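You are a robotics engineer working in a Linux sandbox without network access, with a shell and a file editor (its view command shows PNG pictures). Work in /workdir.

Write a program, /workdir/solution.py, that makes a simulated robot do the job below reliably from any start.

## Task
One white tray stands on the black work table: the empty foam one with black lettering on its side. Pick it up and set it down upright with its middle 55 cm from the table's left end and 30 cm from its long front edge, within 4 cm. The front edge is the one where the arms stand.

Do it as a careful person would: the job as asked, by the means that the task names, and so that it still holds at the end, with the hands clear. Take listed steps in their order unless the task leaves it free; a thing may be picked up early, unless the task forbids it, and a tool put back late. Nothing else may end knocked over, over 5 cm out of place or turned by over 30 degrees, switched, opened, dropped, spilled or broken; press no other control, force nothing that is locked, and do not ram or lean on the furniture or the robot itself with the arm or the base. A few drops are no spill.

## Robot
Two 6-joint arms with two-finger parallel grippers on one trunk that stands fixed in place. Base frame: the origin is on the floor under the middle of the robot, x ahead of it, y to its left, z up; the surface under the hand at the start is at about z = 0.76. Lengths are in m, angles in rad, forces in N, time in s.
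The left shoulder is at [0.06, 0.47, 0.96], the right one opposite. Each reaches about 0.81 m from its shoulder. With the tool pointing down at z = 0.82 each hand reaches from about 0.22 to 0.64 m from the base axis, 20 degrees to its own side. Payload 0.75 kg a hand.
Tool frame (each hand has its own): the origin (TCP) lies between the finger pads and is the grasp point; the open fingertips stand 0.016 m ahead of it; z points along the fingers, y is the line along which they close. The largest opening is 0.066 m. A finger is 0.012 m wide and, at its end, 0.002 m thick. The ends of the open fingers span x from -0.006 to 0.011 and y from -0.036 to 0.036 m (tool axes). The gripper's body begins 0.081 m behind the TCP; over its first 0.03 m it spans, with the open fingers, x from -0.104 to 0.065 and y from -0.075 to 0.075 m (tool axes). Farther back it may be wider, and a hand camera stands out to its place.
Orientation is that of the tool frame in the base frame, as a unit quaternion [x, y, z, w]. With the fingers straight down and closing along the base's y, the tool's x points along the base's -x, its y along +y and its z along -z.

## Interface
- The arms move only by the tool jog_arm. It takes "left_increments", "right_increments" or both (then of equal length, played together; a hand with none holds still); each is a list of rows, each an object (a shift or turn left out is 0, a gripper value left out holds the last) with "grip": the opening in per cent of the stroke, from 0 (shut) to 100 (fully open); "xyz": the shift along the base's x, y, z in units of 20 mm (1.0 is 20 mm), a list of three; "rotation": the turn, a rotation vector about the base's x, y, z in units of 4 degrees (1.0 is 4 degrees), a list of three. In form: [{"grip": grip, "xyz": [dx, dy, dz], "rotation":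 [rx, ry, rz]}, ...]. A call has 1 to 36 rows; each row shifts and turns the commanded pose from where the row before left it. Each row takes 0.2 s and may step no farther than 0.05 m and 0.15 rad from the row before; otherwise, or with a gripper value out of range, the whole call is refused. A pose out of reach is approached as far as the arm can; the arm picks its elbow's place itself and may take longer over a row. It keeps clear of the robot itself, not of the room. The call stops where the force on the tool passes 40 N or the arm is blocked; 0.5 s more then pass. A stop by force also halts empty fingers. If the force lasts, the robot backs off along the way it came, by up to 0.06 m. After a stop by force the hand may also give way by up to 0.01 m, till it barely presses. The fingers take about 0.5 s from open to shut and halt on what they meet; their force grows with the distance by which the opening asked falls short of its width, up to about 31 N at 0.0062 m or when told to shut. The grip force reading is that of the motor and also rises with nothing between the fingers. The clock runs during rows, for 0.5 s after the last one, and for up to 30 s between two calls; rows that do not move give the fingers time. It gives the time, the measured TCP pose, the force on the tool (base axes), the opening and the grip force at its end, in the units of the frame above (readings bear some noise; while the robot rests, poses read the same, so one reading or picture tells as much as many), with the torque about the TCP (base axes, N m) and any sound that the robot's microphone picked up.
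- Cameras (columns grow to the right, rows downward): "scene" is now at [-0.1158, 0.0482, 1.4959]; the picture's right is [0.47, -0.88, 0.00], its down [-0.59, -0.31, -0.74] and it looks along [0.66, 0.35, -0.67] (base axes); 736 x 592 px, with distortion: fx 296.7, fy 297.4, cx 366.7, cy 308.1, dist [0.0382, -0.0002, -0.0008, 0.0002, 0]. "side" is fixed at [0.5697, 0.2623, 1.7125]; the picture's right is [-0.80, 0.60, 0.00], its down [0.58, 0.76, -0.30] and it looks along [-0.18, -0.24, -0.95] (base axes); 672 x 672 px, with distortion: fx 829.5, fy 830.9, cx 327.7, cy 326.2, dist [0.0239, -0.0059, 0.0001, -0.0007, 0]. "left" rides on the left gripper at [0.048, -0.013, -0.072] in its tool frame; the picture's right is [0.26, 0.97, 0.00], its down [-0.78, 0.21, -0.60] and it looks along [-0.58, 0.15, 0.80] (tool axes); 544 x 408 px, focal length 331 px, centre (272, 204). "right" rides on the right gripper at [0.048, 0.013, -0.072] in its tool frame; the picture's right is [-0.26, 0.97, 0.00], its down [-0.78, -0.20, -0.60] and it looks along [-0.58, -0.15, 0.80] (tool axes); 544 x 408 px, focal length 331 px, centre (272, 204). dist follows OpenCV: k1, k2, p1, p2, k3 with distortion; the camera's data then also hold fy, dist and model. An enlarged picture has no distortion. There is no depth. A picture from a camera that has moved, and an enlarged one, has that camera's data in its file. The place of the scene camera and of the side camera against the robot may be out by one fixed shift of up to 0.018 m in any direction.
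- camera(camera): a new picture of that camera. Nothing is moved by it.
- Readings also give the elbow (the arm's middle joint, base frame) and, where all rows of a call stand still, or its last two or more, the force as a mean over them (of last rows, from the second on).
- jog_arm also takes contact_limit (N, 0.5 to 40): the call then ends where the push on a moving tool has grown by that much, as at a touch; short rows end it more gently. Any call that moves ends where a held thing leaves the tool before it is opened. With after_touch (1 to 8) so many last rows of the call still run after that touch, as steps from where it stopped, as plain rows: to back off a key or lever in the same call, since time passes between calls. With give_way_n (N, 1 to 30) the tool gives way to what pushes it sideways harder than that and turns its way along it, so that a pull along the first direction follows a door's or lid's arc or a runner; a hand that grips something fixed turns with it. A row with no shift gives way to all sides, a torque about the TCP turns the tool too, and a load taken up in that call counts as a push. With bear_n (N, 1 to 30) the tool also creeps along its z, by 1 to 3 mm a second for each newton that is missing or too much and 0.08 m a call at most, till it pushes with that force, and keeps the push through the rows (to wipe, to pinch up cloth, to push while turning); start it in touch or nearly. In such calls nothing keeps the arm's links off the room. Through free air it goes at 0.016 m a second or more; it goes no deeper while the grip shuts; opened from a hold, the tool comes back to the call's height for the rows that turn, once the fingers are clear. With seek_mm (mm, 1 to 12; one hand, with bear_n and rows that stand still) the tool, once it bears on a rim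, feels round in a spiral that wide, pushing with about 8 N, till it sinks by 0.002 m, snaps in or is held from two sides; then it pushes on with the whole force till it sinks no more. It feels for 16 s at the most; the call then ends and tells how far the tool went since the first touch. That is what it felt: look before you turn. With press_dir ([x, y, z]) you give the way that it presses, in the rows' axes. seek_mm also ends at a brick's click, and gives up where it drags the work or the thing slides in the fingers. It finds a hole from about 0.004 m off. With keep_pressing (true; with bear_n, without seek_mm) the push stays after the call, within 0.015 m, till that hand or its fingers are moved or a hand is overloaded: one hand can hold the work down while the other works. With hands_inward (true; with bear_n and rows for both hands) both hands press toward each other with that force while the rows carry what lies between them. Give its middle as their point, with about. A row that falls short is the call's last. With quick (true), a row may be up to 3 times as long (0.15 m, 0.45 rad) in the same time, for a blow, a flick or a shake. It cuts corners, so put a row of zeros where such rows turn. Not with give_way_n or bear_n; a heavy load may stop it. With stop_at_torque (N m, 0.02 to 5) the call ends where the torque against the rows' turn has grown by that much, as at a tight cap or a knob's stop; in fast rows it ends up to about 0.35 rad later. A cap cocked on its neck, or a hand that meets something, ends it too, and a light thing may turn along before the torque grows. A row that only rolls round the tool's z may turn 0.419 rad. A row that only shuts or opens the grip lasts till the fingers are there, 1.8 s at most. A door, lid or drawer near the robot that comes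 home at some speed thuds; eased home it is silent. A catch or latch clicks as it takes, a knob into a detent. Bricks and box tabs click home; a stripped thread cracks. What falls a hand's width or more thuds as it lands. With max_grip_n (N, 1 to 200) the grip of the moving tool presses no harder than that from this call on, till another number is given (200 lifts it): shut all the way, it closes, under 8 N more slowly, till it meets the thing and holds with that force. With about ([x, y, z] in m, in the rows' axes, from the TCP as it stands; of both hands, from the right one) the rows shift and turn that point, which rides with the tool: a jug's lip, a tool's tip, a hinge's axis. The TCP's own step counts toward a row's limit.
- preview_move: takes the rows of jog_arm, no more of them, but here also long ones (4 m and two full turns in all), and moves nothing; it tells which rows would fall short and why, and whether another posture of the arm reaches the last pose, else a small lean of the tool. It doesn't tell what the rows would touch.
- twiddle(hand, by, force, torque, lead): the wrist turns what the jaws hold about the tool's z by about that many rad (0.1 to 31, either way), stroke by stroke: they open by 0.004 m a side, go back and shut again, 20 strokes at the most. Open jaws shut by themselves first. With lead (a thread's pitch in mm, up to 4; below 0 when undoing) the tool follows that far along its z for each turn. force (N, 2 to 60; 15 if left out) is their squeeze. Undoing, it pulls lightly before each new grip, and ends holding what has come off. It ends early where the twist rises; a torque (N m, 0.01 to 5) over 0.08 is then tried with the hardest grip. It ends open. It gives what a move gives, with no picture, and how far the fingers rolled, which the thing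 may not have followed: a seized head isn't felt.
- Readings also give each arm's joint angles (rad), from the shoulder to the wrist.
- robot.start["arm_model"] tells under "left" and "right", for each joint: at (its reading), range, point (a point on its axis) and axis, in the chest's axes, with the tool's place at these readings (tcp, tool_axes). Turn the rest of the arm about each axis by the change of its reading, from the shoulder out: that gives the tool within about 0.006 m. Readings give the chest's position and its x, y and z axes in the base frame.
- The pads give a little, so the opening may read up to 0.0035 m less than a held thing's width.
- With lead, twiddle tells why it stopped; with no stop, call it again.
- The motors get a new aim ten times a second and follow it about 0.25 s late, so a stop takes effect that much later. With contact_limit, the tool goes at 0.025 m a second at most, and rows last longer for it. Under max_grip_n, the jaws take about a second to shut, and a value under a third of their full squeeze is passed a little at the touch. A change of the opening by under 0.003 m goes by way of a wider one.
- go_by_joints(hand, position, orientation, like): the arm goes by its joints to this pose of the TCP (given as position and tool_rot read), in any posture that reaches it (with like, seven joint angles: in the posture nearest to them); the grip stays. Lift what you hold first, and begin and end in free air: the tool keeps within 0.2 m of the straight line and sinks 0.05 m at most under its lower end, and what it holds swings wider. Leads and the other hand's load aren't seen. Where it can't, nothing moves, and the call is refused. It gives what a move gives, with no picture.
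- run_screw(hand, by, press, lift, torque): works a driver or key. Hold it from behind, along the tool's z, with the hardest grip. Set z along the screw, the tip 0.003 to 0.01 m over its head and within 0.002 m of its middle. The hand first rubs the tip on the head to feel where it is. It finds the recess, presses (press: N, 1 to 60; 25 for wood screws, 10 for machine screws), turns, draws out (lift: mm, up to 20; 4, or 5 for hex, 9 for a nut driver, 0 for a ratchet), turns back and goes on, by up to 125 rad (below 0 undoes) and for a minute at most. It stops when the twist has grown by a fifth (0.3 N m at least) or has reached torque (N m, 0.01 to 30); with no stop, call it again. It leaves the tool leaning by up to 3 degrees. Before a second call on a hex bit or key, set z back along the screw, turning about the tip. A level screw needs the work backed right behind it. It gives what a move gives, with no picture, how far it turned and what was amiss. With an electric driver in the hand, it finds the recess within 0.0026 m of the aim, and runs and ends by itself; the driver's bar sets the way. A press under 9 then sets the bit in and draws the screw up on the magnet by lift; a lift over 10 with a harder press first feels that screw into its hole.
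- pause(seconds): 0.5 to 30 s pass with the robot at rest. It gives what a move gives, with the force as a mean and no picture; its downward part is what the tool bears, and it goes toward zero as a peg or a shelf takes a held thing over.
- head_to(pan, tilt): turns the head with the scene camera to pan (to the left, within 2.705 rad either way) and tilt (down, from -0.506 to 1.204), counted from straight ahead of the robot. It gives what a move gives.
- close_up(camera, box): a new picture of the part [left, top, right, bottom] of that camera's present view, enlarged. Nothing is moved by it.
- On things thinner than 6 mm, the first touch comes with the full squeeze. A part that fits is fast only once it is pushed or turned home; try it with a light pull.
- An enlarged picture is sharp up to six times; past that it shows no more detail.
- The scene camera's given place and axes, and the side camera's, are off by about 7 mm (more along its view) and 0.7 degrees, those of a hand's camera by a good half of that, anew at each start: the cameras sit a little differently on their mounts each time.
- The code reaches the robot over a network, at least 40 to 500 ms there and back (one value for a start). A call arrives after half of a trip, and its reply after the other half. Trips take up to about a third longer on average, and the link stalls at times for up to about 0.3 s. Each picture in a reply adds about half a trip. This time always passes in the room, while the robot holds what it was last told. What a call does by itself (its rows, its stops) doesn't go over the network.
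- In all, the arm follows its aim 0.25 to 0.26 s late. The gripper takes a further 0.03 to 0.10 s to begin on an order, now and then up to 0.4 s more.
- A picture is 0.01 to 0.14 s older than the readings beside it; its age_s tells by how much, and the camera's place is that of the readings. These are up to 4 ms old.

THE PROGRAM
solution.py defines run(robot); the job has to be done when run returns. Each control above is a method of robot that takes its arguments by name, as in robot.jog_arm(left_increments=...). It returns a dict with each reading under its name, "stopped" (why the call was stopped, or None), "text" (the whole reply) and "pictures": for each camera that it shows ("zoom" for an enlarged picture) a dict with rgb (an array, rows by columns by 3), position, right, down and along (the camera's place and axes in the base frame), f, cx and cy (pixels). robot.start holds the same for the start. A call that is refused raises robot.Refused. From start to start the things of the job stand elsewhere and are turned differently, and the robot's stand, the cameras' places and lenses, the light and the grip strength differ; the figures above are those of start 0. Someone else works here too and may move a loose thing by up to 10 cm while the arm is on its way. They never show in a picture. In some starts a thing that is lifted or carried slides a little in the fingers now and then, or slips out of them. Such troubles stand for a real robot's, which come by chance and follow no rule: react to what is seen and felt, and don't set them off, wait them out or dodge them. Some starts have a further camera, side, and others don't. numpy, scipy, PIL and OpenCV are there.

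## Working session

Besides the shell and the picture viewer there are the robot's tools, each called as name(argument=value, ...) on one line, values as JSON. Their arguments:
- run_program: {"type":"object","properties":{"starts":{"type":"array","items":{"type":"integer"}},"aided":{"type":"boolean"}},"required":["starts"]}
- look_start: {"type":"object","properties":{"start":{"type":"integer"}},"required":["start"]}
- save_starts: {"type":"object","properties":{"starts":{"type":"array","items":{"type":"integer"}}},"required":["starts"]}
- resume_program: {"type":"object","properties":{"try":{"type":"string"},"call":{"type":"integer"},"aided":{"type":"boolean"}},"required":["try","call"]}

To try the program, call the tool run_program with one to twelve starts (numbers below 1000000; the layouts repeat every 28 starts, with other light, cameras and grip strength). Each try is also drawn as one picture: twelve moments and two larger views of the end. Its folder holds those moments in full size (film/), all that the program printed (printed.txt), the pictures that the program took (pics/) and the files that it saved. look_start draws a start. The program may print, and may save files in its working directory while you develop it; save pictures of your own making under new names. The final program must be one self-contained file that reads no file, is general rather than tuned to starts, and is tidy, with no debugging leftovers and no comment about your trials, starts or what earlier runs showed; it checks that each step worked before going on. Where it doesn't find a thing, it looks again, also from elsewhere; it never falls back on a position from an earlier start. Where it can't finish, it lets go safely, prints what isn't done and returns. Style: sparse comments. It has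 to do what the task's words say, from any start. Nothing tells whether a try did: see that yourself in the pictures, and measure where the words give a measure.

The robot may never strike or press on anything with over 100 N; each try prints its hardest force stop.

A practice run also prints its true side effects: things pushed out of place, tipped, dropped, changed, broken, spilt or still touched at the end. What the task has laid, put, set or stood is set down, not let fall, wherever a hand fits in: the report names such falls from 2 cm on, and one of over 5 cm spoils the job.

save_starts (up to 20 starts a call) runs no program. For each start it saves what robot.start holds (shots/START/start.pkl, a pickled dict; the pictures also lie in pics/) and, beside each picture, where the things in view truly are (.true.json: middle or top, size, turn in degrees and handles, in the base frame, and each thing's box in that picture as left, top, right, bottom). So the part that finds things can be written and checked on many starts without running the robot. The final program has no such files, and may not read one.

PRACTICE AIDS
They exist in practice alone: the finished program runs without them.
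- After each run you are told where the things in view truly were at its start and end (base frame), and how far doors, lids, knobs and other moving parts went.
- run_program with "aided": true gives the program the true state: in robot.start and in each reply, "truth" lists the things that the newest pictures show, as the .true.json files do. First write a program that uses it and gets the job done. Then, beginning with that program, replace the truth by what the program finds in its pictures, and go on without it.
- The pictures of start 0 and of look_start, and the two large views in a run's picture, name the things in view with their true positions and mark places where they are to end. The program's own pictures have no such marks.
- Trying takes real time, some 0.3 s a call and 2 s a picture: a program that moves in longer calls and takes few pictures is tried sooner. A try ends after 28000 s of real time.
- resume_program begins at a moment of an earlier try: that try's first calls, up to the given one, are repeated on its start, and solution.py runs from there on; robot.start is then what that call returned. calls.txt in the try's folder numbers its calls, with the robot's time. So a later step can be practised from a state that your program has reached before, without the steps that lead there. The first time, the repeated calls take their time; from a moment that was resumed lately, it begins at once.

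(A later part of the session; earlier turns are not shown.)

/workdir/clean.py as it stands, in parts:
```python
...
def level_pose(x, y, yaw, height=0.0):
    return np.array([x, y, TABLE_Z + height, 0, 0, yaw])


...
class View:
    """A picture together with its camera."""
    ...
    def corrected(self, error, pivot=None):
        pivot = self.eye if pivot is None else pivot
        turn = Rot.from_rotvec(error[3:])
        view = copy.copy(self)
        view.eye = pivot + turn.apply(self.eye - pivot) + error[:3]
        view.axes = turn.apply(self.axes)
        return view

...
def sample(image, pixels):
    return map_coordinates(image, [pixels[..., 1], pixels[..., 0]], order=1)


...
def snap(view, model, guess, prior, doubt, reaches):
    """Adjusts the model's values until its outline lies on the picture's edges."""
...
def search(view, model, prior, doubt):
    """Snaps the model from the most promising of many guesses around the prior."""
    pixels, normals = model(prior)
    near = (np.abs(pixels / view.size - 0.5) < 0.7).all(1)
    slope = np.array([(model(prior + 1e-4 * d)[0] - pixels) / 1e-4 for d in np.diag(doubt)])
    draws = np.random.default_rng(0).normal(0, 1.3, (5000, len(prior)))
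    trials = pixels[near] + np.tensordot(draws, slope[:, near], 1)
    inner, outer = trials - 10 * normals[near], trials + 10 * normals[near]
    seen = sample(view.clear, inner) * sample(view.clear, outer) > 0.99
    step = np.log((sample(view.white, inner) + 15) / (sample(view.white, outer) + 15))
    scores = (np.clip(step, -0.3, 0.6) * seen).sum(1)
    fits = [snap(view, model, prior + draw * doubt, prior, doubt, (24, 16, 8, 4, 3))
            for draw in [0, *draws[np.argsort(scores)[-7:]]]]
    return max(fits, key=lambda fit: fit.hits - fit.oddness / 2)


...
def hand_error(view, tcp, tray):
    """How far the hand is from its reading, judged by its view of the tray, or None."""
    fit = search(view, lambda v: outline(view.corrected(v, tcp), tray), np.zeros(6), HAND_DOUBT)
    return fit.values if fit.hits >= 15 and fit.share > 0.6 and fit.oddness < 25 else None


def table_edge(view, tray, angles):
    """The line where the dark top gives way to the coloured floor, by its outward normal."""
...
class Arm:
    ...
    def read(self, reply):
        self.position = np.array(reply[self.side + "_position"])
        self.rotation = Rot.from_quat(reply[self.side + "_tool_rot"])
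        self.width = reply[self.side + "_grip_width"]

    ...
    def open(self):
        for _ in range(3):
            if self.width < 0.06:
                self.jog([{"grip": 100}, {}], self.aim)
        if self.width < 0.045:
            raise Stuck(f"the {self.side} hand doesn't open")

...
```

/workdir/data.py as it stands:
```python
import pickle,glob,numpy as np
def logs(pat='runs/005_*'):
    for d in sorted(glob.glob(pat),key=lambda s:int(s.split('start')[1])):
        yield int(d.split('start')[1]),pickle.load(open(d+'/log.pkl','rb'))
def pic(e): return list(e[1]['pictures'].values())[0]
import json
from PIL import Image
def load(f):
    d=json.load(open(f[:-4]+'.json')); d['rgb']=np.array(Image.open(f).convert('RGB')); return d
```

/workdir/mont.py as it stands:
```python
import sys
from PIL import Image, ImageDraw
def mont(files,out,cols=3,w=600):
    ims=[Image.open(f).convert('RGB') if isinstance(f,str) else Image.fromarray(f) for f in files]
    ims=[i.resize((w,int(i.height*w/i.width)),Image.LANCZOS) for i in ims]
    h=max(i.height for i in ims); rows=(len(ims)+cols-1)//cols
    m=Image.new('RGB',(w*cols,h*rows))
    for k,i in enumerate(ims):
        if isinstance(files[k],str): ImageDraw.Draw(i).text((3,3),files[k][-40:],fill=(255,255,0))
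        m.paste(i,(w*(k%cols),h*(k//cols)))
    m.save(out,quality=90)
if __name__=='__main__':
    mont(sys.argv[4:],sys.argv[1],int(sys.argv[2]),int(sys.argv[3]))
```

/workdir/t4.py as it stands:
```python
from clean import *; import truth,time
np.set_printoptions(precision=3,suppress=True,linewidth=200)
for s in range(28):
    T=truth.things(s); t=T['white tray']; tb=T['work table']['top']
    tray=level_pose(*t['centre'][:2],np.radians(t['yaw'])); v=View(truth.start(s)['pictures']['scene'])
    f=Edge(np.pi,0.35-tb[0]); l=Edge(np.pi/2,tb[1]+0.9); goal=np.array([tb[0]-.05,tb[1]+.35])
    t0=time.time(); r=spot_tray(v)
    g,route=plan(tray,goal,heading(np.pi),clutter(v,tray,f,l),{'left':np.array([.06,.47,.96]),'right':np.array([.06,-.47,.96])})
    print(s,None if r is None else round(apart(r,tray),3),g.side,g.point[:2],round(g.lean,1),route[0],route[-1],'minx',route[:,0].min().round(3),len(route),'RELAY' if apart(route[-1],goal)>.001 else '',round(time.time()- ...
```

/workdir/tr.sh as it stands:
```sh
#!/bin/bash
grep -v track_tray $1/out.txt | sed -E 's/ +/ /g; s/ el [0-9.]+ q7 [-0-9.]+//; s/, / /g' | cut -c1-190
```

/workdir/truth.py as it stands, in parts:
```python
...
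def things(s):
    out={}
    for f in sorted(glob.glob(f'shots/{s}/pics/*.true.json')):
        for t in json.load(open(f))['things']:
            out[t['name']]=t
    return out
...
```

```bash
cd /workdir && ./tr.sh runs/007_start13 | head -120
```

```text
3.6 right 14 [0.3017 -0.4493 1.1399] [0.9 1.9 -9.4] w 0.066 | T [0.599 0.177 0.815] 99.0 0 0.76
6.7 left 11 [0.3022 0.452 1.139] [-0.1 1.6 -8.8] w 0.066 | T [0.599 0.177 0.815] 99.0 0 0.76
 spot_tray [0.602 0.188 0.76 0. 0. 1.729]
 head_error [-0.001 0. 0.012 0.002 0.004 0. ] (119 0.99 1.7)
15.0 left 8 [0.299 0.4878 1.1616] [-9.9 -2.4 -11.7] w 0.066 | T [0.599 0.177 0.815] 99.0 0 0.76
 hand_error [-0.008 0.003 -0.002 0.094 0.086 0.091] (47 0.81 7.5)
 table_edge (179.8 -0.229)
 table_edge (89.8 0.409)
 plan left [0.188 0.06 0.074] -0.2 from [0.606 0.189 1.728] to [ 0.529 -0.143 1.728] 10 goal [ 0.529 -0.143]
22.3 left 15 [0.5198 0.3634 0.9345] [-12.7 4.6 -0.3] w 0.066 | T [0.599 0.177 0.815] 99.0 0 0.76
 hand_error [-0.004 0.013 -0.001 0.032 0.032 0.038] (25 0.89 2.3)
25.4 left 2 [0.5171 0.3531 0.9135] [-14.1 5.0 -1.6] w 0.066 | T [0.599 0.177 0.815] 99.0 0 0.76
 hand_error [-0.003 0.014 0. 0.025 0.012 0.039] (25 0.86 2.0)
28.8 left 4 [0.5184 0.3527 0.9019] [-0.1 0.3 4.6] w 0.066 | T [0.599 0.177 0.815] 99.0 0 0.76
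32.9 left 16 [0.5191 0.3508 0.83] [2.5 -2.1 5.5] w 0.066 | T [0.599 0.177 0.815] 99.0 0 0.76
37.4 left 4 [0.5183 0.3519 0.8286] [-2.3 0.8 4.6] w 0.0238 | T [0.599 0.176 0.815] 99.0 0 0.76
 watch True [0.191 0.061 0.069] air -0.001
 grasp True
40.5 left 7 [0.5117 0.3559 0.844] [-0.1 0.9 -9.6] w 0.0238 | T [0.591 0.181 0.823] 99.0 2 0.759
 watch True [0.192 0.057 0.063] air 0.003
43.0 left 3 [0.5175 0.3557 0.8523] [-13.1 1.2 -2.9] w 0.0232 | T [0.596 0.181 0.827] 98.0 4 0.759
 watch True [0.192 0.056 0.064] air 0.003
45.4 left 3 [0.5176 0.356 0.8526] [2.2 -1.5 -2.5] w 0.0232 | T [0.597 0.181 0.827] 99.0 3 0.758
 watch True [0.193 0.055 0.064] air 0.003
47.7 left 2 [0.5174 0.3565 0.8532] [-5.8 0.3 -7.4] w 0.0232 | T [0.597 0.181 0.827] 99.0 3 0.758
 watch True [0.193 0.054 0.064] air 0.004
52.0 left 12 [0.5161 0.3582 0.828] [5.7 -2.8 16.5] w 0.0232 | T [0.595 0.18 0.815] 99.0 0 0.76
 watch True [0.193 0.057 0.067] air 0.001
54.5 left 2 [0.511 0.3597 0.8176] [1.3 0.1 3.3] w 0.066 | T [0.595 0.18 0.815] 99.0 0 0.76
57.6 left 11 [0.5059 0.3614 0.9179] [0.9 0.7 -9.0] w 0.066 | T [0.595 0.18 0.815] 99.0 0 0.76
60.9 left 12 [0.3071 0.4324 1.1372] [1.5 -1.8 -7.9] w 0.066 | T [0.595 0.18 0.815] 99.0 0 0.76
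 spot_tray [0.599 0.192 0.76 0. 0. 1.738]
 plan left [0.188 0.06 0.074] -0.2 from [0.602 0.192 1.731] to [ 0.529 -0.143 1.731] 10 goal [ 0.529 -0.143]
66.5 left 12 [0.5116 0.3571 0.9338] [-14.1 4.1 -0.4] w 0.066 | T [0.595 0.18 0.815] 99.0 0 0.76
 hand_error [-0.003 0.015 0. 0.038 0.01 0.047] (25 0.93 2.7)
69.6 left 2 [0.5158 0.3533 0.9168] [2.9 -1.2 6.5] w 0.066 | T [0.595 0.18 0.815] 99.0 0 0.76
 hand_error [-0.003 0.014 0. 0.027 0.011 0.041] (25 0.86 2.1)
72.9 left 4 [0.5146 0.3556 0.9047] [1.6 0.5 5.2] w 0.066 | T [0.595 0.18 0.815] 99.0 0 0.76
77.0 left 16 [0.5134 0.3544 0.8318] [2.9 0.0 5.4] w 0.066 | T [0.595 0.18 0.815] 99.0 0 0.76
80.9 left 4 [0.5133 0.3548 0.8303] [-3.7 1.6 4.4] w 0.0238 | T [0.596 0.179 0.815] 99.0 0 0.76
 watch True [0.191 0.061 0.071] air -0.001
 grasp True
84.4 left 8 [0.5061 0.3592 0.8459] [-1.3 0.9 -8.9] w 0.0238 | T [0.587 0.185 0.823] 99.0 2 0.759
 watch True [0.192 0.058 0.065] air 0.003
86.9 left 3 [0.5104 0.3591 0.8529] [-7.7 1.4 -1.4] w 0.0232 | T [0.59 0.184 0.826] 99.0 3 0.759
 watch True [0.192 0.057 0.066] air 0.003
89.4 left 3 [0.5104 0.3596 0.853] [0.4 -1.2 -5.1] w 0.0232 | T [0.592 0.185 0.826] 99.0 3 0.759
 watch True [0.193 0.056 0.066] air 0.003
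91.8 left 3 [0.5107 0.3602 0.8537] [3.0 -1.2 -6.7] w 0.0232 | T [0.591 0.185 0.827] 99.0 3 0.758
 watch True [0.193 0.055 0.066] air 0.004
96.1 left 12 [0.509 0.3622 0.829] [7.0 -2.3 15.7] w 0.0235 | T [0.589 0.185 0.815] 100.0 0 0.76
 watch True [0.193 0.057 0.068] air 0.001
98.9 left 2 [0.5034 0.3635 0.8203] [-2.5 0.8 3.3] w 0.0653 | T [0.589 0.185 0.815] 99.0 0 0.76
102.0 left 11 [0.4989 0.3671 0.9169] [-0.2 0.9 -7.9] w 0.0653 | T [0.589 0.185 0.815] 99.0 0 0.76
105.2 left 11 [0.3061 0.4337 1.1356] [1.8 -1.3 -7.6] w 0.0653 | T [0.589 0.185 0.815] 99.0 0 0.76
 spot_tray [0.593 0.192 0.76 0. 0. 1.741]
 plan left [0.188 0.06 0.074] -0.2 from [0.596 0.197 1.736] to [ 0.529 -0.143 1.736] 10 goal [ 0.529 -0.143]
110.8 left 12 [0.5038 0.3622 0.9347] [-13.4 5.6 -0.5] w 0.0653 | T [0.589 0.185 0.815] 99.0 0 0.76
 hand_error [-0.003 0.015 0. 0.038 0.011 0.045] (26 0.93 2.7)
113.7 left 2 [0.5078 0.3591 0.9173] [2.9 -0.2 6.7] w 0.0653 | T [0.589 0.185 0.815] 99.0 0 0.76
 hand_error [-0.003 0.014 0. 0.027 0.013 0.04 ] (25 0.86 2.2)
117.3 left 4 [0.508 0.3601 0.9037] [1.1 -0.1 6.5] w 0.0653 | T [0.589 0.185 0.815] 99.0 0 0.76
121.4 left 16 [0.5071 0.3588 0.8318] [2.4 -0.9 5.1] w 0.0653 | T [0.589 0.185 0.815] 99.0 0 0.76
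125.2 left 4 [0.507 0.36 0.8304] [1.9 1.1 6.6] w 0.0238 | T [0.589 0.185 0.815] 99.0 0 0.76
 watch True [0.191 0.061 0.071] air -0.0
 grasp True
128.7 left 8 [0.4986 0.3642 0.8466] [-1.0 1.7 -9.8] w 0.0235 | T [0.58 0.19 0.823] 99.0 3 0.759
 watch True [0.192 0.057 0.065] air 0.003
131.6 left 3 [0.5052 0.3639 0.8552] [-3.8 1.0 1.5] w 0.0232 | T [0.586 0.19 0.827] 99.0 4 0.759
 watch True [0.193 0.057 0.066] air 0.002
133.9 left 3 [0.5046 0.3653 0.8555] [-6.5 -0.4 -4.8] w 0.0232 | T [0.586 0.191 0.828] 100.0 3 0.758
 watch True [0.193 0.056 0.067] air 0.003
136.3 left 3 [0.5059 0.3652 0.8561] [7.5 -3.2 -6.6] w 0.0232 | T [0.587 0.19 0.829] 100.0 3 0.761
 watch True [0.194 0.054 0.066] air 0.006
140.5 left 12 [0.5041 0.3667 0.8304] [2.5 -0.5 18.9] w 0.0232 | T [0.584 0.189 0.815] 99.0 0 0.76
 watch True [0.193 0.057 0.069] air 0.001
142.9 left 2 [0.5013 0.3672 0.822] [2.2 -0.6 6.6] w 0.066 | T [0.584 0.189 0.815] 99.0 0 0.76
146.1 left 11 [0.4952 0.3704 0.9183] [0.2 -0.4 -8.9] w 0.066 | T [0.584 0.189 0.815] 99.0 0 0.76
149.2 left 11 [0.3057 0.4377 1.1388] [1.9 -2.4 -7.8] w 0.066 | T [0.584 0.189 0.815] 99.0 0 0.76
 spot_tray [0.588 0.201 0.76 0. 0. 1.736]
 plan left [0.188 0.06 0.074] -0.2 from [0.591 0.201 1.735] to [ 0.529 -0.143 1.735] 10 goal [ 0.529 -0.143]
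154.5 left 11 [0.4957 0.367 0.9362] [-14.5 4.6 -1.2] w 0.066 | T [0.584 0.189 0.815] 99.0 0 0.76
 hand_error [-0.003 0.016 0. 0.037 0.008 0.045] (25 0.89 2.7)
157.4 left 2 [0.5012 0.3631 0.9175] [2.2 -1.0 5.8] w 0.066 | T [0.584 0.189 0.815] 99.0 0 0.76
 hand_error [-0.003 0.014 0. 0.027 0.013 0.038] (25 0.86 2.1)
160.7 left 4 [0.5023 0.3645 0.9057] [2.4 0.9 5.9] w 0.066 | T [0.584 0.189 0.815] 99.0 0 0.76
164.8 left 16 [0.5011 0.3648 0.8322] [3.0 -1.0 6.4] w 0.066 | T [0.584 0.189 0.815] 99.0 0 0.76
169.2 left 4 [0.5007 0.3661 0.8308] [-1.0 0.8 5.5] w 0.0238 | T [0.584 0.191 0.815] 99.0 0 0.76
 watch True [0.191 0.062 0.071] air -0.0
 grasp True
173.2 left 8 [0.4923 0.3708 0.8491] [-0.1 -0.3 -8.2] w 0.024 | T [0.575 0.197 0.819] 99.0 1 0.76
 watch True [0.193 0.057 0.074] air 0.004
176.2 left 3 [0.4978 0.3697 0.861] [-9.2 3.0 -4.9] w 0.0235 | T [0.579 0.197 0.825] 99.0 3 0.759
 watch True [0.192 0.057 0.074] air 0.003
178.7 left 3 [0.4968 0.3697 0.8617] [-4.1 1.2 -6.7] w 0.0235 | T [0.579 0.196 0.825] 99.0 3 0.759
 watch True [0.192 0.056 0.074] air 0.004
181.2 left 3 [0.4995 0.3711 0.8669] [-1.4 -0.5 -5.9] w 0.0232 | T [0.582 0.198 0.828] 100.0 4 0.758
 watch True [0.194 0.055 0.075] air 0.004
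185.5 left 12 [0.4986 0.3762 0.8395] [3.3 -2.1 18.9] w 0.0232 | T [0.58 0.199 0.815] 100.0 0 0.76
 watch True [0.193 0.057 0.078] air 0.001
187.9 left 2 [0.4946 0.3772 0.8291] [-1.2 -0.4 3.4] w 0.0658 | T [0.58 0.199 0.815] 100.0 0 0.76
191.0 left 11 [0.4888 0.3816 0.9202] [0.7 0.5 -8.3] w 0.0658 | T [0.58 0.199 0.815] 100.0 0 0.76
194.1 left 11 [0.3032 0.4395 1.1368] [2.3 -1.8 -7.5] w 0.0658 | T [0.58 0.199 0.815] 100.0 0 0.76
 spot_tray [0.584 0.206 0.76 0. 0. 1.743]
 plan left [0.188 0.06 0.074] -0.2 from [0.586 0.211 1.74 ] to [ 0.529 -0.143 1.74 ] 10 goal [ 0.529 -0.143]
199.9 left 11 [0.4934 0.3753 0.9352] [-13.8 3.7 -0.6] w 0.0658 | T [0.58 0.199 0.815] 100.0 0 0.76
 hand_error [-0.003 0.015 0. 0.037 0.011 0.043] (25 0.86 2.6)
202.8 left 2 [0.4983 0.373 0.9176] [2.1 -1.4 5.3] w 0.0658 | T [0.58 0.199 0.815] 100.0 0 0.76
 hand_error [-0.004 0.014 -0. 0.027 0.015 0.038] (25 0.86 2.1)
206.1 left 4 [0.4976 0.375 0.905] [3.0 0.0 6.0] w 0.0658 | T [0.58 0.199 0.815] 100.0 0 0.76
210.2 left 16 [0.4975 0.3747 0.8321] [3.1 -0.2 5.2] w 0.0658 | T [0.58 0.199 0.815] 100.0 0 0.76
214.1 left 4 [0.4971 0.3755 0.8307] [-1.4 0.5 5.0] w 0.0238 | T [0.58 0.2 0.815] 100.0 0 0.76
 watch True [0.192 0.06 0.07 ] air -0.0
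 grasp True
217.6 left 8 [0.4873 0.3803 0.849] [0.0 -0.8 -9.5] w 0.0235 | T [0.568 0.206 0.824] 99.0 3 0.759
 watch True [0.193 0.057 0.066] air 0.003
220.5 left 3 [0.4936 0.3798 0.8565] [-3.9 1.4 -0.1] w 0.0232 | T [0.573 0.205 0.828] 99.0 4 0.759
 watch True [0.193 0.056 0.067] air 0.002
222.9 left 3 [0.4942 0.3807 0.8566] [-1.7 -1.2 -4.2] w 0.0232 | T [0.575 0.206 0.83] 100.0 3 0.763
 watch True [0.194 0.055 0.067] air 0.007
```

```bash
cd /workdir && ./tr.sh runs/007_start0; python t4.py
```

```text
3.8 right 16 [0.3033 -0.448 1.1427] [0.0 0.9 -10.0] w 0.0661 | T [0.537 0.204 0.815] 87.0 0 0.76
6.6 left 11 [0.3045 0.4492 1.1403] [1.5 -0.7 -9.6] w 0.0661 | T [0.537 0.204 0.815] 87.0 0 0.76
 spot_tray [0.527 0.199 0.76 0. 0. 1.532]
 head_error [-0.001 0. 0.008 -0.001 -0.001 0.001] (119 0.99 0.8)
12.8 left 8 [0.2998 0.4956 1.1654] [-11.6 -2.2 -13.8] w 0.0661 | T [0.537 0.204 0.815] 87.0 0 0.76
 hand_error [-0.001 -0.01 -0.001 -0.035 -0.014 -0.07 ] (75 0.87 2.4)
 table_edge (180.6 -0.197)
 table_edge (90.6 0.485)
 plan left [0.188 0.02 0.074] -0.1 from [0.531 0.197 1.527] to [ 0.498 -0.059 1.527] 7 goal [ 0.498 -0.059]
18.4 left 15 [0.5161 0.3972 0.9368] [-17.7 4.1 -1.6] w 0.0661 | T [0.537 0.204 0.815] 87.0 0 0.76
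 hand_error [-0.004 -0.004 -0.001 -0.022 0.028 -0.039] (25 1.0 1.0)
20.1 left 2 [0.5244 0.3919 0.9206] [3.8 -0.4 7.4] w 0.0661 | T [0.537 0.204 0.815] 87.0 0 0.76
 hand_error [-0.004 -0.004 -0.001 -0.011 0.028 -0.034] (24 1.0 0.8)
22.6 left 4 [0.5241 0.3896 0.9076] [3.5 -1.5 7.2] w 0.0661 | T [0.537 0.204 0.815] 87.0 0 0.76
26.4 left 16 [0.524 0.3889 0.8357] [4.8 -1.8 6.6] w 0.0661 | T [0.537 0.204 0.815] 87.0 0 0.76
30.1 left 4 [0.5223 0.3888 0.8328] [3.5 -0.8 5.7] w 0.0231 | T [0.537 0.201 0.815] 87.0 0 0.76
 watch True [0.19 0.021 0.071] air -0.001
 grasp True
32.7 left 8 [0.5135 0.3913 0.8481] [-2.1 -0.4 -10.8] w 0.0231 | T [0.527 0.203 0.83] 87.0 0 0.774
 watch True [0.192 0.019 0.07 ] air 0.015
34.8 left 5 [0.5147 0.3538 0.8632] [-16.4 4.1 -2.0] w 0.0231 | T [0.527 0.165 0.847] 87.0 1 0.789
 watch True [0.192 0.02 0.071] air 0.03
36.9 left 5 [0.5086 0.3113 0.8667] [-18.7 7.2 -1.3] w 0.0231 | T [0.521 0.123 0.85] 87.0 0 0.793
 watch True [0.191 0.021 0.072] air 0.033
38.9 left 5 [0.502 0.2687 0.8677] [-17.3 8.9 -0.8] w 0.0231 | T [0.514 0.08 0.85] 87.0 1 0.793
 watch True [0.191 0.021 0.072] air 0.033
40.9 left 5 [0.4969 0.2254 0.8675] [-18.2 11.1 -2.2] w 0.0231 | T [0.509 0.037 0.85] 86.0 1 0.793
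 watch True [0.191 0.022 0.073] air 0.032
43.1 left 5 [0.4908 0.1827 0.8679] [-18.7 13.7 -1.7] w 0.0231 | T [0.504 -0.006 0.849] 87.0 1 0.792
 watch True [0.191 0.022 0.073] air 0.031
45.2 left 5 [0.4851 0.1402 0.8668] [-18.9 15.7 -1.8] w 0.0231 | T [0.497 -0.048 0.848] 87.0 0 0.791
 watch True [0.192 0.022 0.072] air 0.031
48.1 left 10 [0.49 0.1357 0.8331] [5.1 -3.5 11.0] w 0.0231 | T [0.502 -0.052 0.816] 87.0 0 0.76
 watch True [0.191 0.022 0.072] air -0.0
49.8 left 2 [0.4899 0.1367 0.8295] [-2.7 3.0 2.8] w 0.0658 | T [0.502 -0.053 0.815] 87.0 0 0.76
52.6 left 11 [0.4878 0.139 0.9122] [-3.5 1.8 -9.1] w 0.0658 | T [0.502 -0.053 0.815] 87.0 0 0.76
56.4 left 16 [0.3102 0.4523 1.139] [0.2 -1.5 -10.0] w 0.0658 | T [0.502 -0.053 0.815] 87.0 0 0.76
 spot_tray [ 0.494 -0.056 0.76 0. 0. 1.518]
0 0.008 left [0.188 0.02 ] -0.1 [0.537 0.204 1.518] [ 0.5   -0.05   1.518] minx 0.5 7  0.7
1 0.021 right [0.04  0.126] 0.1 [0.458 0.105 2.985] [ 0.5   -0.15   2.985] minx 0.458 8  0.8
2 0.023 left [0.188 0.02 ] 0.0 [0.509 0.172 1.676] [ 0.47  -0.058  1.676] minx 0.47 7 RELAY 0.7
3 None left [-0.188 -0.04 ] -0.1 [ 0.507  0.135 -1.257] [ 0.5   -0.15  -1.257] minx 0.46 9  0.7
4 0.009 left [0.188 0.04 ] -0.1 [0.481 0.183 1.763] [ 0.5   -0.15   1.763] minx 0.46 10  0.8
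5 0.008 right [-0.188  0.04 ] 0.1 [0.406 0.176 1.536] [ 0.5   -0.15   1.885] minx 0.406 10  0.9
6 0.006 right [ 0.188 -0.04 ] 0.1 [ 0.465  0.099 -1.501] [ 0.55  -0.2   -1.152] minx 0.465 8  0.9
7 0.017 right [ 0.188 -0.02 ] 0.0 [ 0.427  0.084 -1.501] [ 0.5   -0.15  -1.501] minx 0.427 7  0.6
8 0.021 left [-0.188 -0.04 ] -0.1 [ 0.536  0.096 -1.344] [ 0.5   -0.15  -1.344] minx 0.5 6  0.8
9 0.009 right [-0.188 -0.04 ] -0.1 [ 0.567 -0.004  0.   ] [ 0.55 -0.15  0.  ] minx 0.55 5  0.9
10 0.011 right [ 0.188 -0.02 ] 0.1 [ 0.471  0.08  -1.571] [ 0.55  -0.2   -1.222] minx 0.471 8  0.8
11 0.023 left [0.188 0.04 ] -0.1 [0.434 0.198 2.286] [ 0.5   -0.15   1.937] minx 0.434 9  0.7
12 0.014 left [0.188 0.   ] 0.0 [0.451 0.089 3.107] [ 0.5   -0.05   2.409] minx 0.451 6  0.7
13 0.013 left [0.188 0.02 ] 0.0 [0.599 0.177 1.728] [ 0.47  -0.057  1.728] minx 0.47 9 RELAY 0.7
14 0.006 left [-0.    -0.126] 0.0 [0.43  0.182 2.845] [ 0.447 -0.008  3.244] minx 0.43 5 RELAY 0.6
15 0.009 left [-0.188  0.   ] 0.0 [ 0.423  0.087 -0.279] [ 0.5   -0.05  -0.977] minx 0.423 6  0.6
16 0.007 right [ 0.188 -0.04 ] 0.1 [ 0.401  0.175 -1.414] [ 0.5   -0.15  -1.065] minx 0.401 9  0.6
17 0.016 right [ 0.188 -0.04 ] 0.1 [ 0.524  0.124 -1.885] [ 0.5   -0.2   -1.536] minx 0.5 9  0.9
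18 0.009 left [-0.188  0.06 ] 0.1 [ 0.465  0.145 -0.105] [ 0.5   -0.15  -0.454] minx 0.46 9  0.6
19 0.467 right [ 0.188 -0.06 ] 0.1 [ 0.433  0.159 -1.379] [ 0.5   -0.15  -1.379] minx 0.433 8  0.8
20 0.013 right [-0.188  0.02 ] 0.1 [0.424 0.087 1.745] [ 0.5   -0.15   1.745] minx 0.424 7  0.8
21 0.02 right [-0.188  0.02 ] 0.1 [0.441 0.145 1.431] [ 0.5  -0.2   1.78] minx 0.441 9  1.0
22 0.011 right [0.188 0.06 ] -0.2 [ 0.482  0.128 -3.124] [ 0.55  -0.15  -3.124] minx 0.47 10  1.1
23 0.001 right [-0.188  0.   ] 0.0 [0.467 0.125 0.855] [ 0.5   -0.15   1.553] minx 0.46 9  0.8
24 0.014 right [-0.188  0.06 ] 0.1 [0.414 0.202 1.693] [ 0.5   -0.15   2.042] minx 0.414 10  0.6
25 0.009 right [-0.188 -0.02 ] 0.0 [0.416 0.082 0.297] [ 0.5   -0.2    0.297] minx 0.416 7  0.6
26 0.008 left [0.188 0.06 ] -0.1 [0.522 0.158 1.745] [ 0.5   -0.15   1.745] minx 0.46 11  1.0
27 0.011 right [-0.188  0.02 ] 0.0 [0.472 0.117 1.187] [ 0.5   -0.15   1.885] minx 0.46 9  0.7
```

```bash
cd /workdir && cat t3.py; python - <<'E'
import glob
from mont import mont
F=[]
for d in sorted(glob.glob('runs/007_*')):
    P=sorted(glob.glob(d+'/pics/*.png'))
    F.append([p for p in P if 'left' in p and '000_' not in p][0])
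print(F)
mont(F,'pics/a.jpg',4,480)
E
ls runs/007_start0 runs/007_start0/pics | head -40; cat runs/007_start0/pics/$(ls runs/007_start0/pics | grep left.json | sed -n 2p)
```

```text
from vis import *; from data import *
np.set_printoptions(precision=0,suppress=True,linewidth=200)
def tp(t): return np.array([*t['centre'][:2],t['centre'][2]-0.055,0,0,np.radians(t['yaw'])])
def I(a): return None if a is None else ' '.join('%d'%round(x) for x in a)
def err(p,t):
    if p is None: return None
    d=p-tp(t); d[5]=(d[5]+np.pi/2)%np.pi-np.pi/2; return I(np.r_[d[:3]*1000,np.degrees(d[3:])])
for s,l in logs('runs/006_*'):
    z=[e for e in l if e[0]=='zoom0'][0]; he=head_error(View(pic(z)),tp(z[2]['white tray'])); print('start',s)
    for e in l:
        t=e[2]['white tray']; k=e[0].split()[0]
        if k=='hover':
            c=hand_error(View(pic(e),'left'),np.array(e[3]['left_position']),tp(t)); print(' hand[',None if c is None else I(np.r_[c[:3]*1000,np.degrees(c[3:])]),end='] ')
        if k in('zoomhover','zoomlift','zoomend'): print(k[4:],'[',err(track_tray(View(pic(e)).corrected(he),tp(t)),t),end='] ')
        if k=='shut': print('w',e[1]['left_grip_width'],e[1]['left_finger_force'],end=' ')
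        if k=='lift': print('up',round(t['centre'][2]-.815,3),t['tilt'],end=' ')
        if k=='carry': print('carry',round(t['centre'][2]-.815,3),t['tilt'],e[1]['left_grip_width'])
    print()
['runs/007_start0/pics/010_left.png', 'runs/007_start1/pics/010_left.png', 'runs/007_start13/pics/011_left.png', 'runs/007_start19/pics/010_left.png', 'runs/007_start2/pics/010_left.png', 'runs/007_start22/pics/010_left.png', 'runs/007_start23/pics/010_left.png', 'runs/007_start3/pics/010_left.png']
runs/007_start0:
calls.txt
film
film.png
out.txt
pics
printed.txt
solution.py

runs/007_start0/pics:
000_left.json
000_left.png
000_right.json
000_right.png
000_scene.json
000_scene.png
000_side.json
000_side.png
006_scene.json
006_scene.png
007_zoom.json
007_zoom.png
008_zoom.json
008_zoom.png
010_left.json
010_left.png
011_zoom.json
011_zoom.png
014_left.json
014_left.png
015_zoom.json
015_zoom.png
017_left.json
017_left.png
018_zoom.json
018_zoom.png
023_zoom.json
023_zoom.png
026_zoom.json
026_zoom.png
{"position": [0.2878, 0.5457, 1.2375], "right": [0.966, 0.2571, -0.0245], "down": [0.2189, -0.7643, 0.6065], "along": [0.1372, -0.5913, -0.7947], "f": 331.4, "cx": 272.0, "cy": 204.0, "age_s": 0.036}
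```

View /workdir/pics/a.jpg

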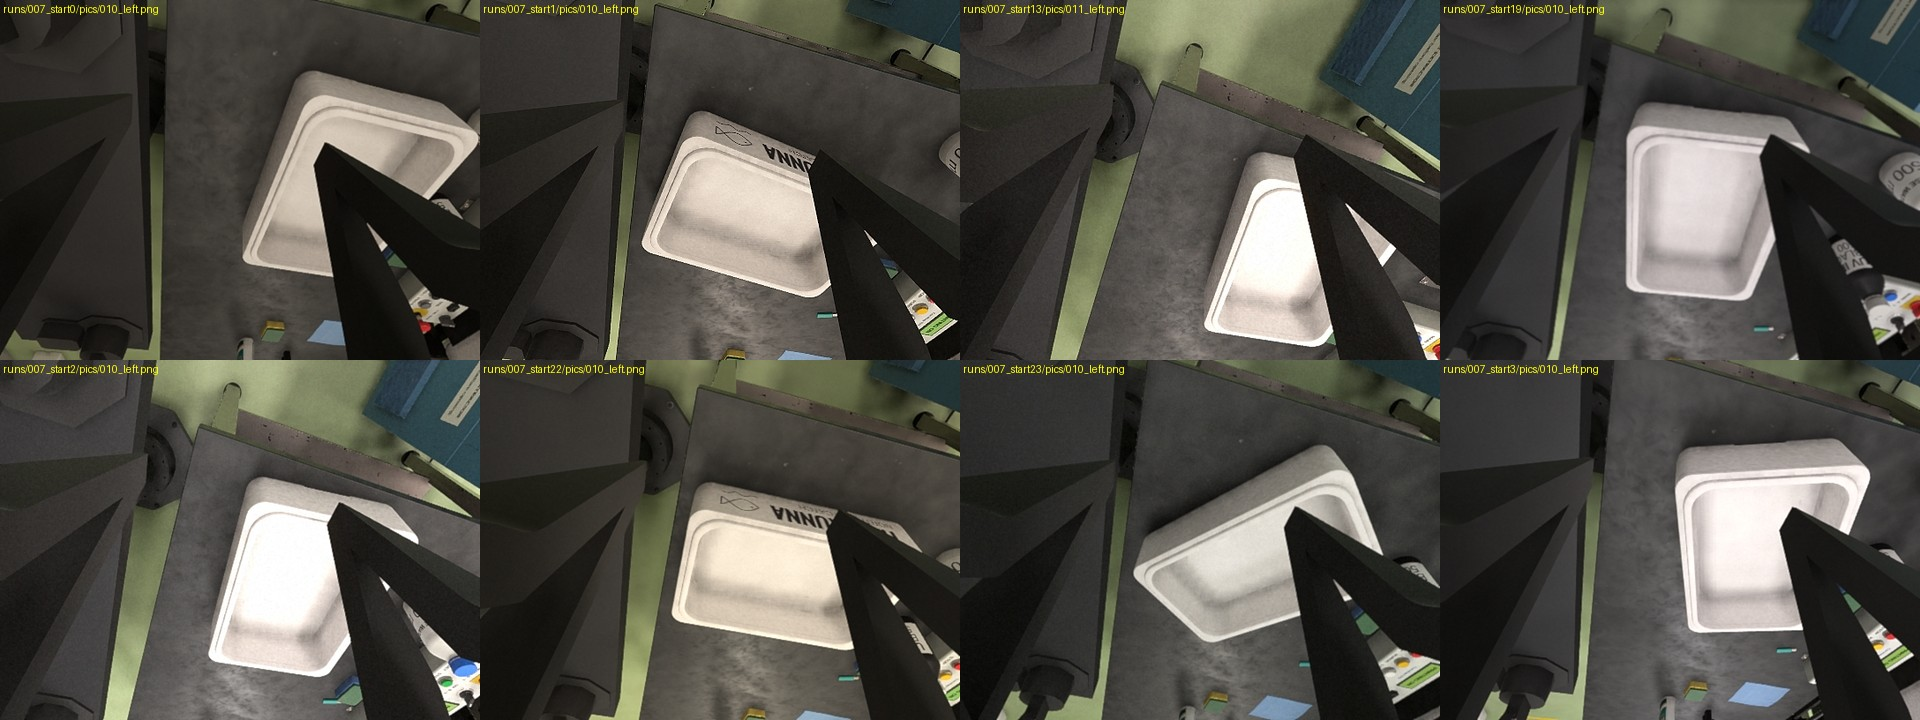

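```bash
cd /workdir && cat > t6.py <<'E'
import sys,re,time,importlib
from data import *; import truth
from multiprocessing import Pool
M=importlib.import_module(sys.argv[1] if len(sys.argv)>1 else 'clean')
np.set_printoptions(precision=1,suppress=True,linewidth=200)
cases=[]
for pat in ('runs/005_*','runs/006_*'):
    for s,l in logs(pat):
        for e in l:
            if e[0].startswith('survey'):
                t=e[2]['white tray']; cases.append((s,e[0],pic(e),np.array(e[3]['left_position']) if len(e)>3 and e[3] else None,M.level_pose(*t['centre'][:2],np.radians(t['yaw']))))
for d in sorted(glob.glob('runs/007_*')):
    s=int(d.split('start')[1]); P=sorted(glob.glob(d+'/pics/*.png')); t=truth.things(s)['white tray']
    p=load([p for p in P if 'left' in p and '000_' not in p][0]); cases.append((s,'007',p,None,M.level_pose(*t['centre'][:2],np.radians(t['yaw']))))
def one(c):
    s,tag,p,tcp,tray=c; v0=M.View(p,'left'); tb=truth.things(s)['work table']['top']
    tcp=v0.eye+ (np.array([[.26,.97,0],[-.78,.21,-.6],[-.58,.15,.8]])@-np.array([.048,-.013,-.072]))@v0.axes
    rng=np.random.default_rng(s); R=[]; t0=time.time()
    for k in range(8):
        v=v0.corrected(np.r_[rng.normal(0,.006,3),rng.normal(0,.04,3)]*(k>0),tcp)
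        c=M.hand_error(v,tcp,tray)
        if c is None: R.append('N'); continue
        e=M.table_edge(v.corrected(c,tcp),tray,np.radians(np.arange(170,190,0.4)))
        if e is None: R.append('E'); continue
        x=(e.distance-np.sin(e.angle)*(tb[1]+.35))/np.cos(e.angle); R.append('%d'%round(1000*(x-tb[0]+.35)))
    return f'{s} {tag} '+' '.join(R)+f'  t={(time.time()-t0)/8:.1f}'
if __name__=='__main__':
    with Pool() as p: print('\n'.join(p.map(one,cases)))
E
nproc; OMP_NUM_THREADS=1 python t6.py
```

```text
2
1 survey 4 6 4 6 7 2 6 4  t=0.6
2 survey 3 1 3 3 1 1 3 3  t=0.7
3 survey -1 3 1 -1 -3 -1 3 -1  t=0.7
5 survey 2 2 2 2 2 2 2 2  t=0.6
6 survey -3 -5 -3 -5 -3 -5 -3 -3  t=0.7
9 survey 1 3 1 2 1 3 1 4  t=0.9
11 survey 5 -2 5 4 7 4 4 5  t=0.8
13 survey 1 -1 -38 -35 -36 1 1 -36  t=0.9
14 survey 2 0 0 4 2 2 2 2  t=0.6
15 survey 4 5 5 4 3 4 3 5  t=0.5
23 survey 7 5 5 7 9 7 5 7  t=0.5
24 survey 4 5 5 6 4 2 4 4  t=0.5
4 survey 1 3 5 1 -1 3 1 3  t=0.7
5 survey 2 2 2 2 2 2 2 2  t=0.5
6 survey -3 -7 -3 -5 -3 -5 -3 -3  t=0.5
13 survey 1 -34 -1 -35 -36 1 -32 -36  t=0.6
14 survey 2 0 2 4 2 2 2 2  t=0.4
16 survey -1 -1 -1 1 -1 -1 -1 -1  t=0.5
18 survey 5 7 5 7 7 5 5 5  t=0.6
19 survey 1 1 1 1 3 1 3 3  t=0.4
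0 007 3 3 7 3 3 5 5 3  t=0.5
1 007 4 4 4 4 8 2 4 4  t=0.4
13 007 -34 -37 -1 -31 -39 -32 N -1  t=0.5
19 007 1 1 1 1 3 1 3 3  t=0.4
2 007 3 3 3 3 -11 -11 3 3  t=0.5
22 007 0 0 -2 2 2 2 2 2  t=0.4
23 007 5 5 5 7 7 7 5 7  t=0.4
3 007 -1 3 1 -1 -3 -1 3 -1  t=0.4
```

```bash
cd /workdir && python - <<'E'
s=open('clean.py').read()
old=s[s.index("    inner, outer = trials - 10"):s.index("    return max(fits, key=lambda fit: fit.hits - fit.oddness / 2)")]
new='''    spots = [trials + gap * normals[near] for gap in (-10, 10, 40)]
    clear = [sample(view.clear, spot) > 0.99 for spot in spots]
    inner, outer, beyond = (np.log(sample(view.white, spot) + 15) for spot in spots)
    # A second step farther out means that the first one is the rim's, not the outline's.
    merit = np.clip(inner - outer, -0.3, 0.6) - np.clip(outer - beyond - 0.2, 0, 0.6) * clear[2]
    scores = (merit * clear[0] * clear[1]).sum(1)
    fits = [snap(view, model, prior + draw * doubt, prior, doubt, reaches)
            for draw in [0, *draws[np.argsort(scores)[-7:]]]
            for reaches in ((24, 16, 8, 4, 3), (12, 8, 4, 3))]
'''
open('v1.py','w').write(s.replace(old,new))
E
OMP_NUM_THREADS=1 python t6.py v1
```

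```text
1 survey 4 6 4 6 7 2 6 4  t=0.8
2 survey 3 1 3 3 1 1 3 3  t=0.8
3 survey -1 3 1 -1 -3 -1 3 -1  t=0.8
5 survey 2 2 2 2 2 2 2 2  t=0.7
6 survey -3 -5 -3 -5 -3 -5 -3 -3  t=0.8
9 survey 1 3 1 2 1 3 1 4  t=0.8
11 survey 5 -2 5 4 7 4 2 5  t=0.9
13 survey 1 -1 -1 -1 1 1 1 -1  t=0.7
14 survey 2 0 0 4 2 2 2 2  t=0.6
15 survey 4 5 5 4 3 4 3 5  t=0.6
23 survey 7 5 5 7 9 7 5 7  t=0.6
24 survey 4 5 7 6 4 2 4 4  t=0.6
4 survey 1 3 5 1 -1 3 1 3  t=0.6
5 survey 2 2 2 2 2 2 2 2  t=0.5
6 survey -3 -5 -3 -5 -3 -5 -3 -3  t=0.5
13 survey 1 -1 -1 -1 1 1 1 -1  t=0.6
14 survey 2 0 2 4 2 2 2 2  t=0.7
16 survey -1 1 -1 1 -1 -1 -1 -1  t=0.8
18 survey 5 7 5 7 7 5 5 3  t=0.6
19 survey 1 1 1 1 3 1 3 3  t=0.7
0 007 3 3 7 3 3 5 5 3  t=0.7
1 007 4 4 4 4 8 2 4 4  t=0.7
13 007 -1 -1 -1 -1 -1 -1 1 -1  t=0.8
19 007 1 1 1 1 3 1 3 3  t=0.6
2 007 3 3 3 3 3 3 3 3  t=0.7
22 007 0 0 -2 2 2 2 2 2  t=0.6
23 007 5 5 5 7 7 7 5 7  t=1.0
3 007 -1 3 1 -1 -3 -1 3 1  t=1.0
```

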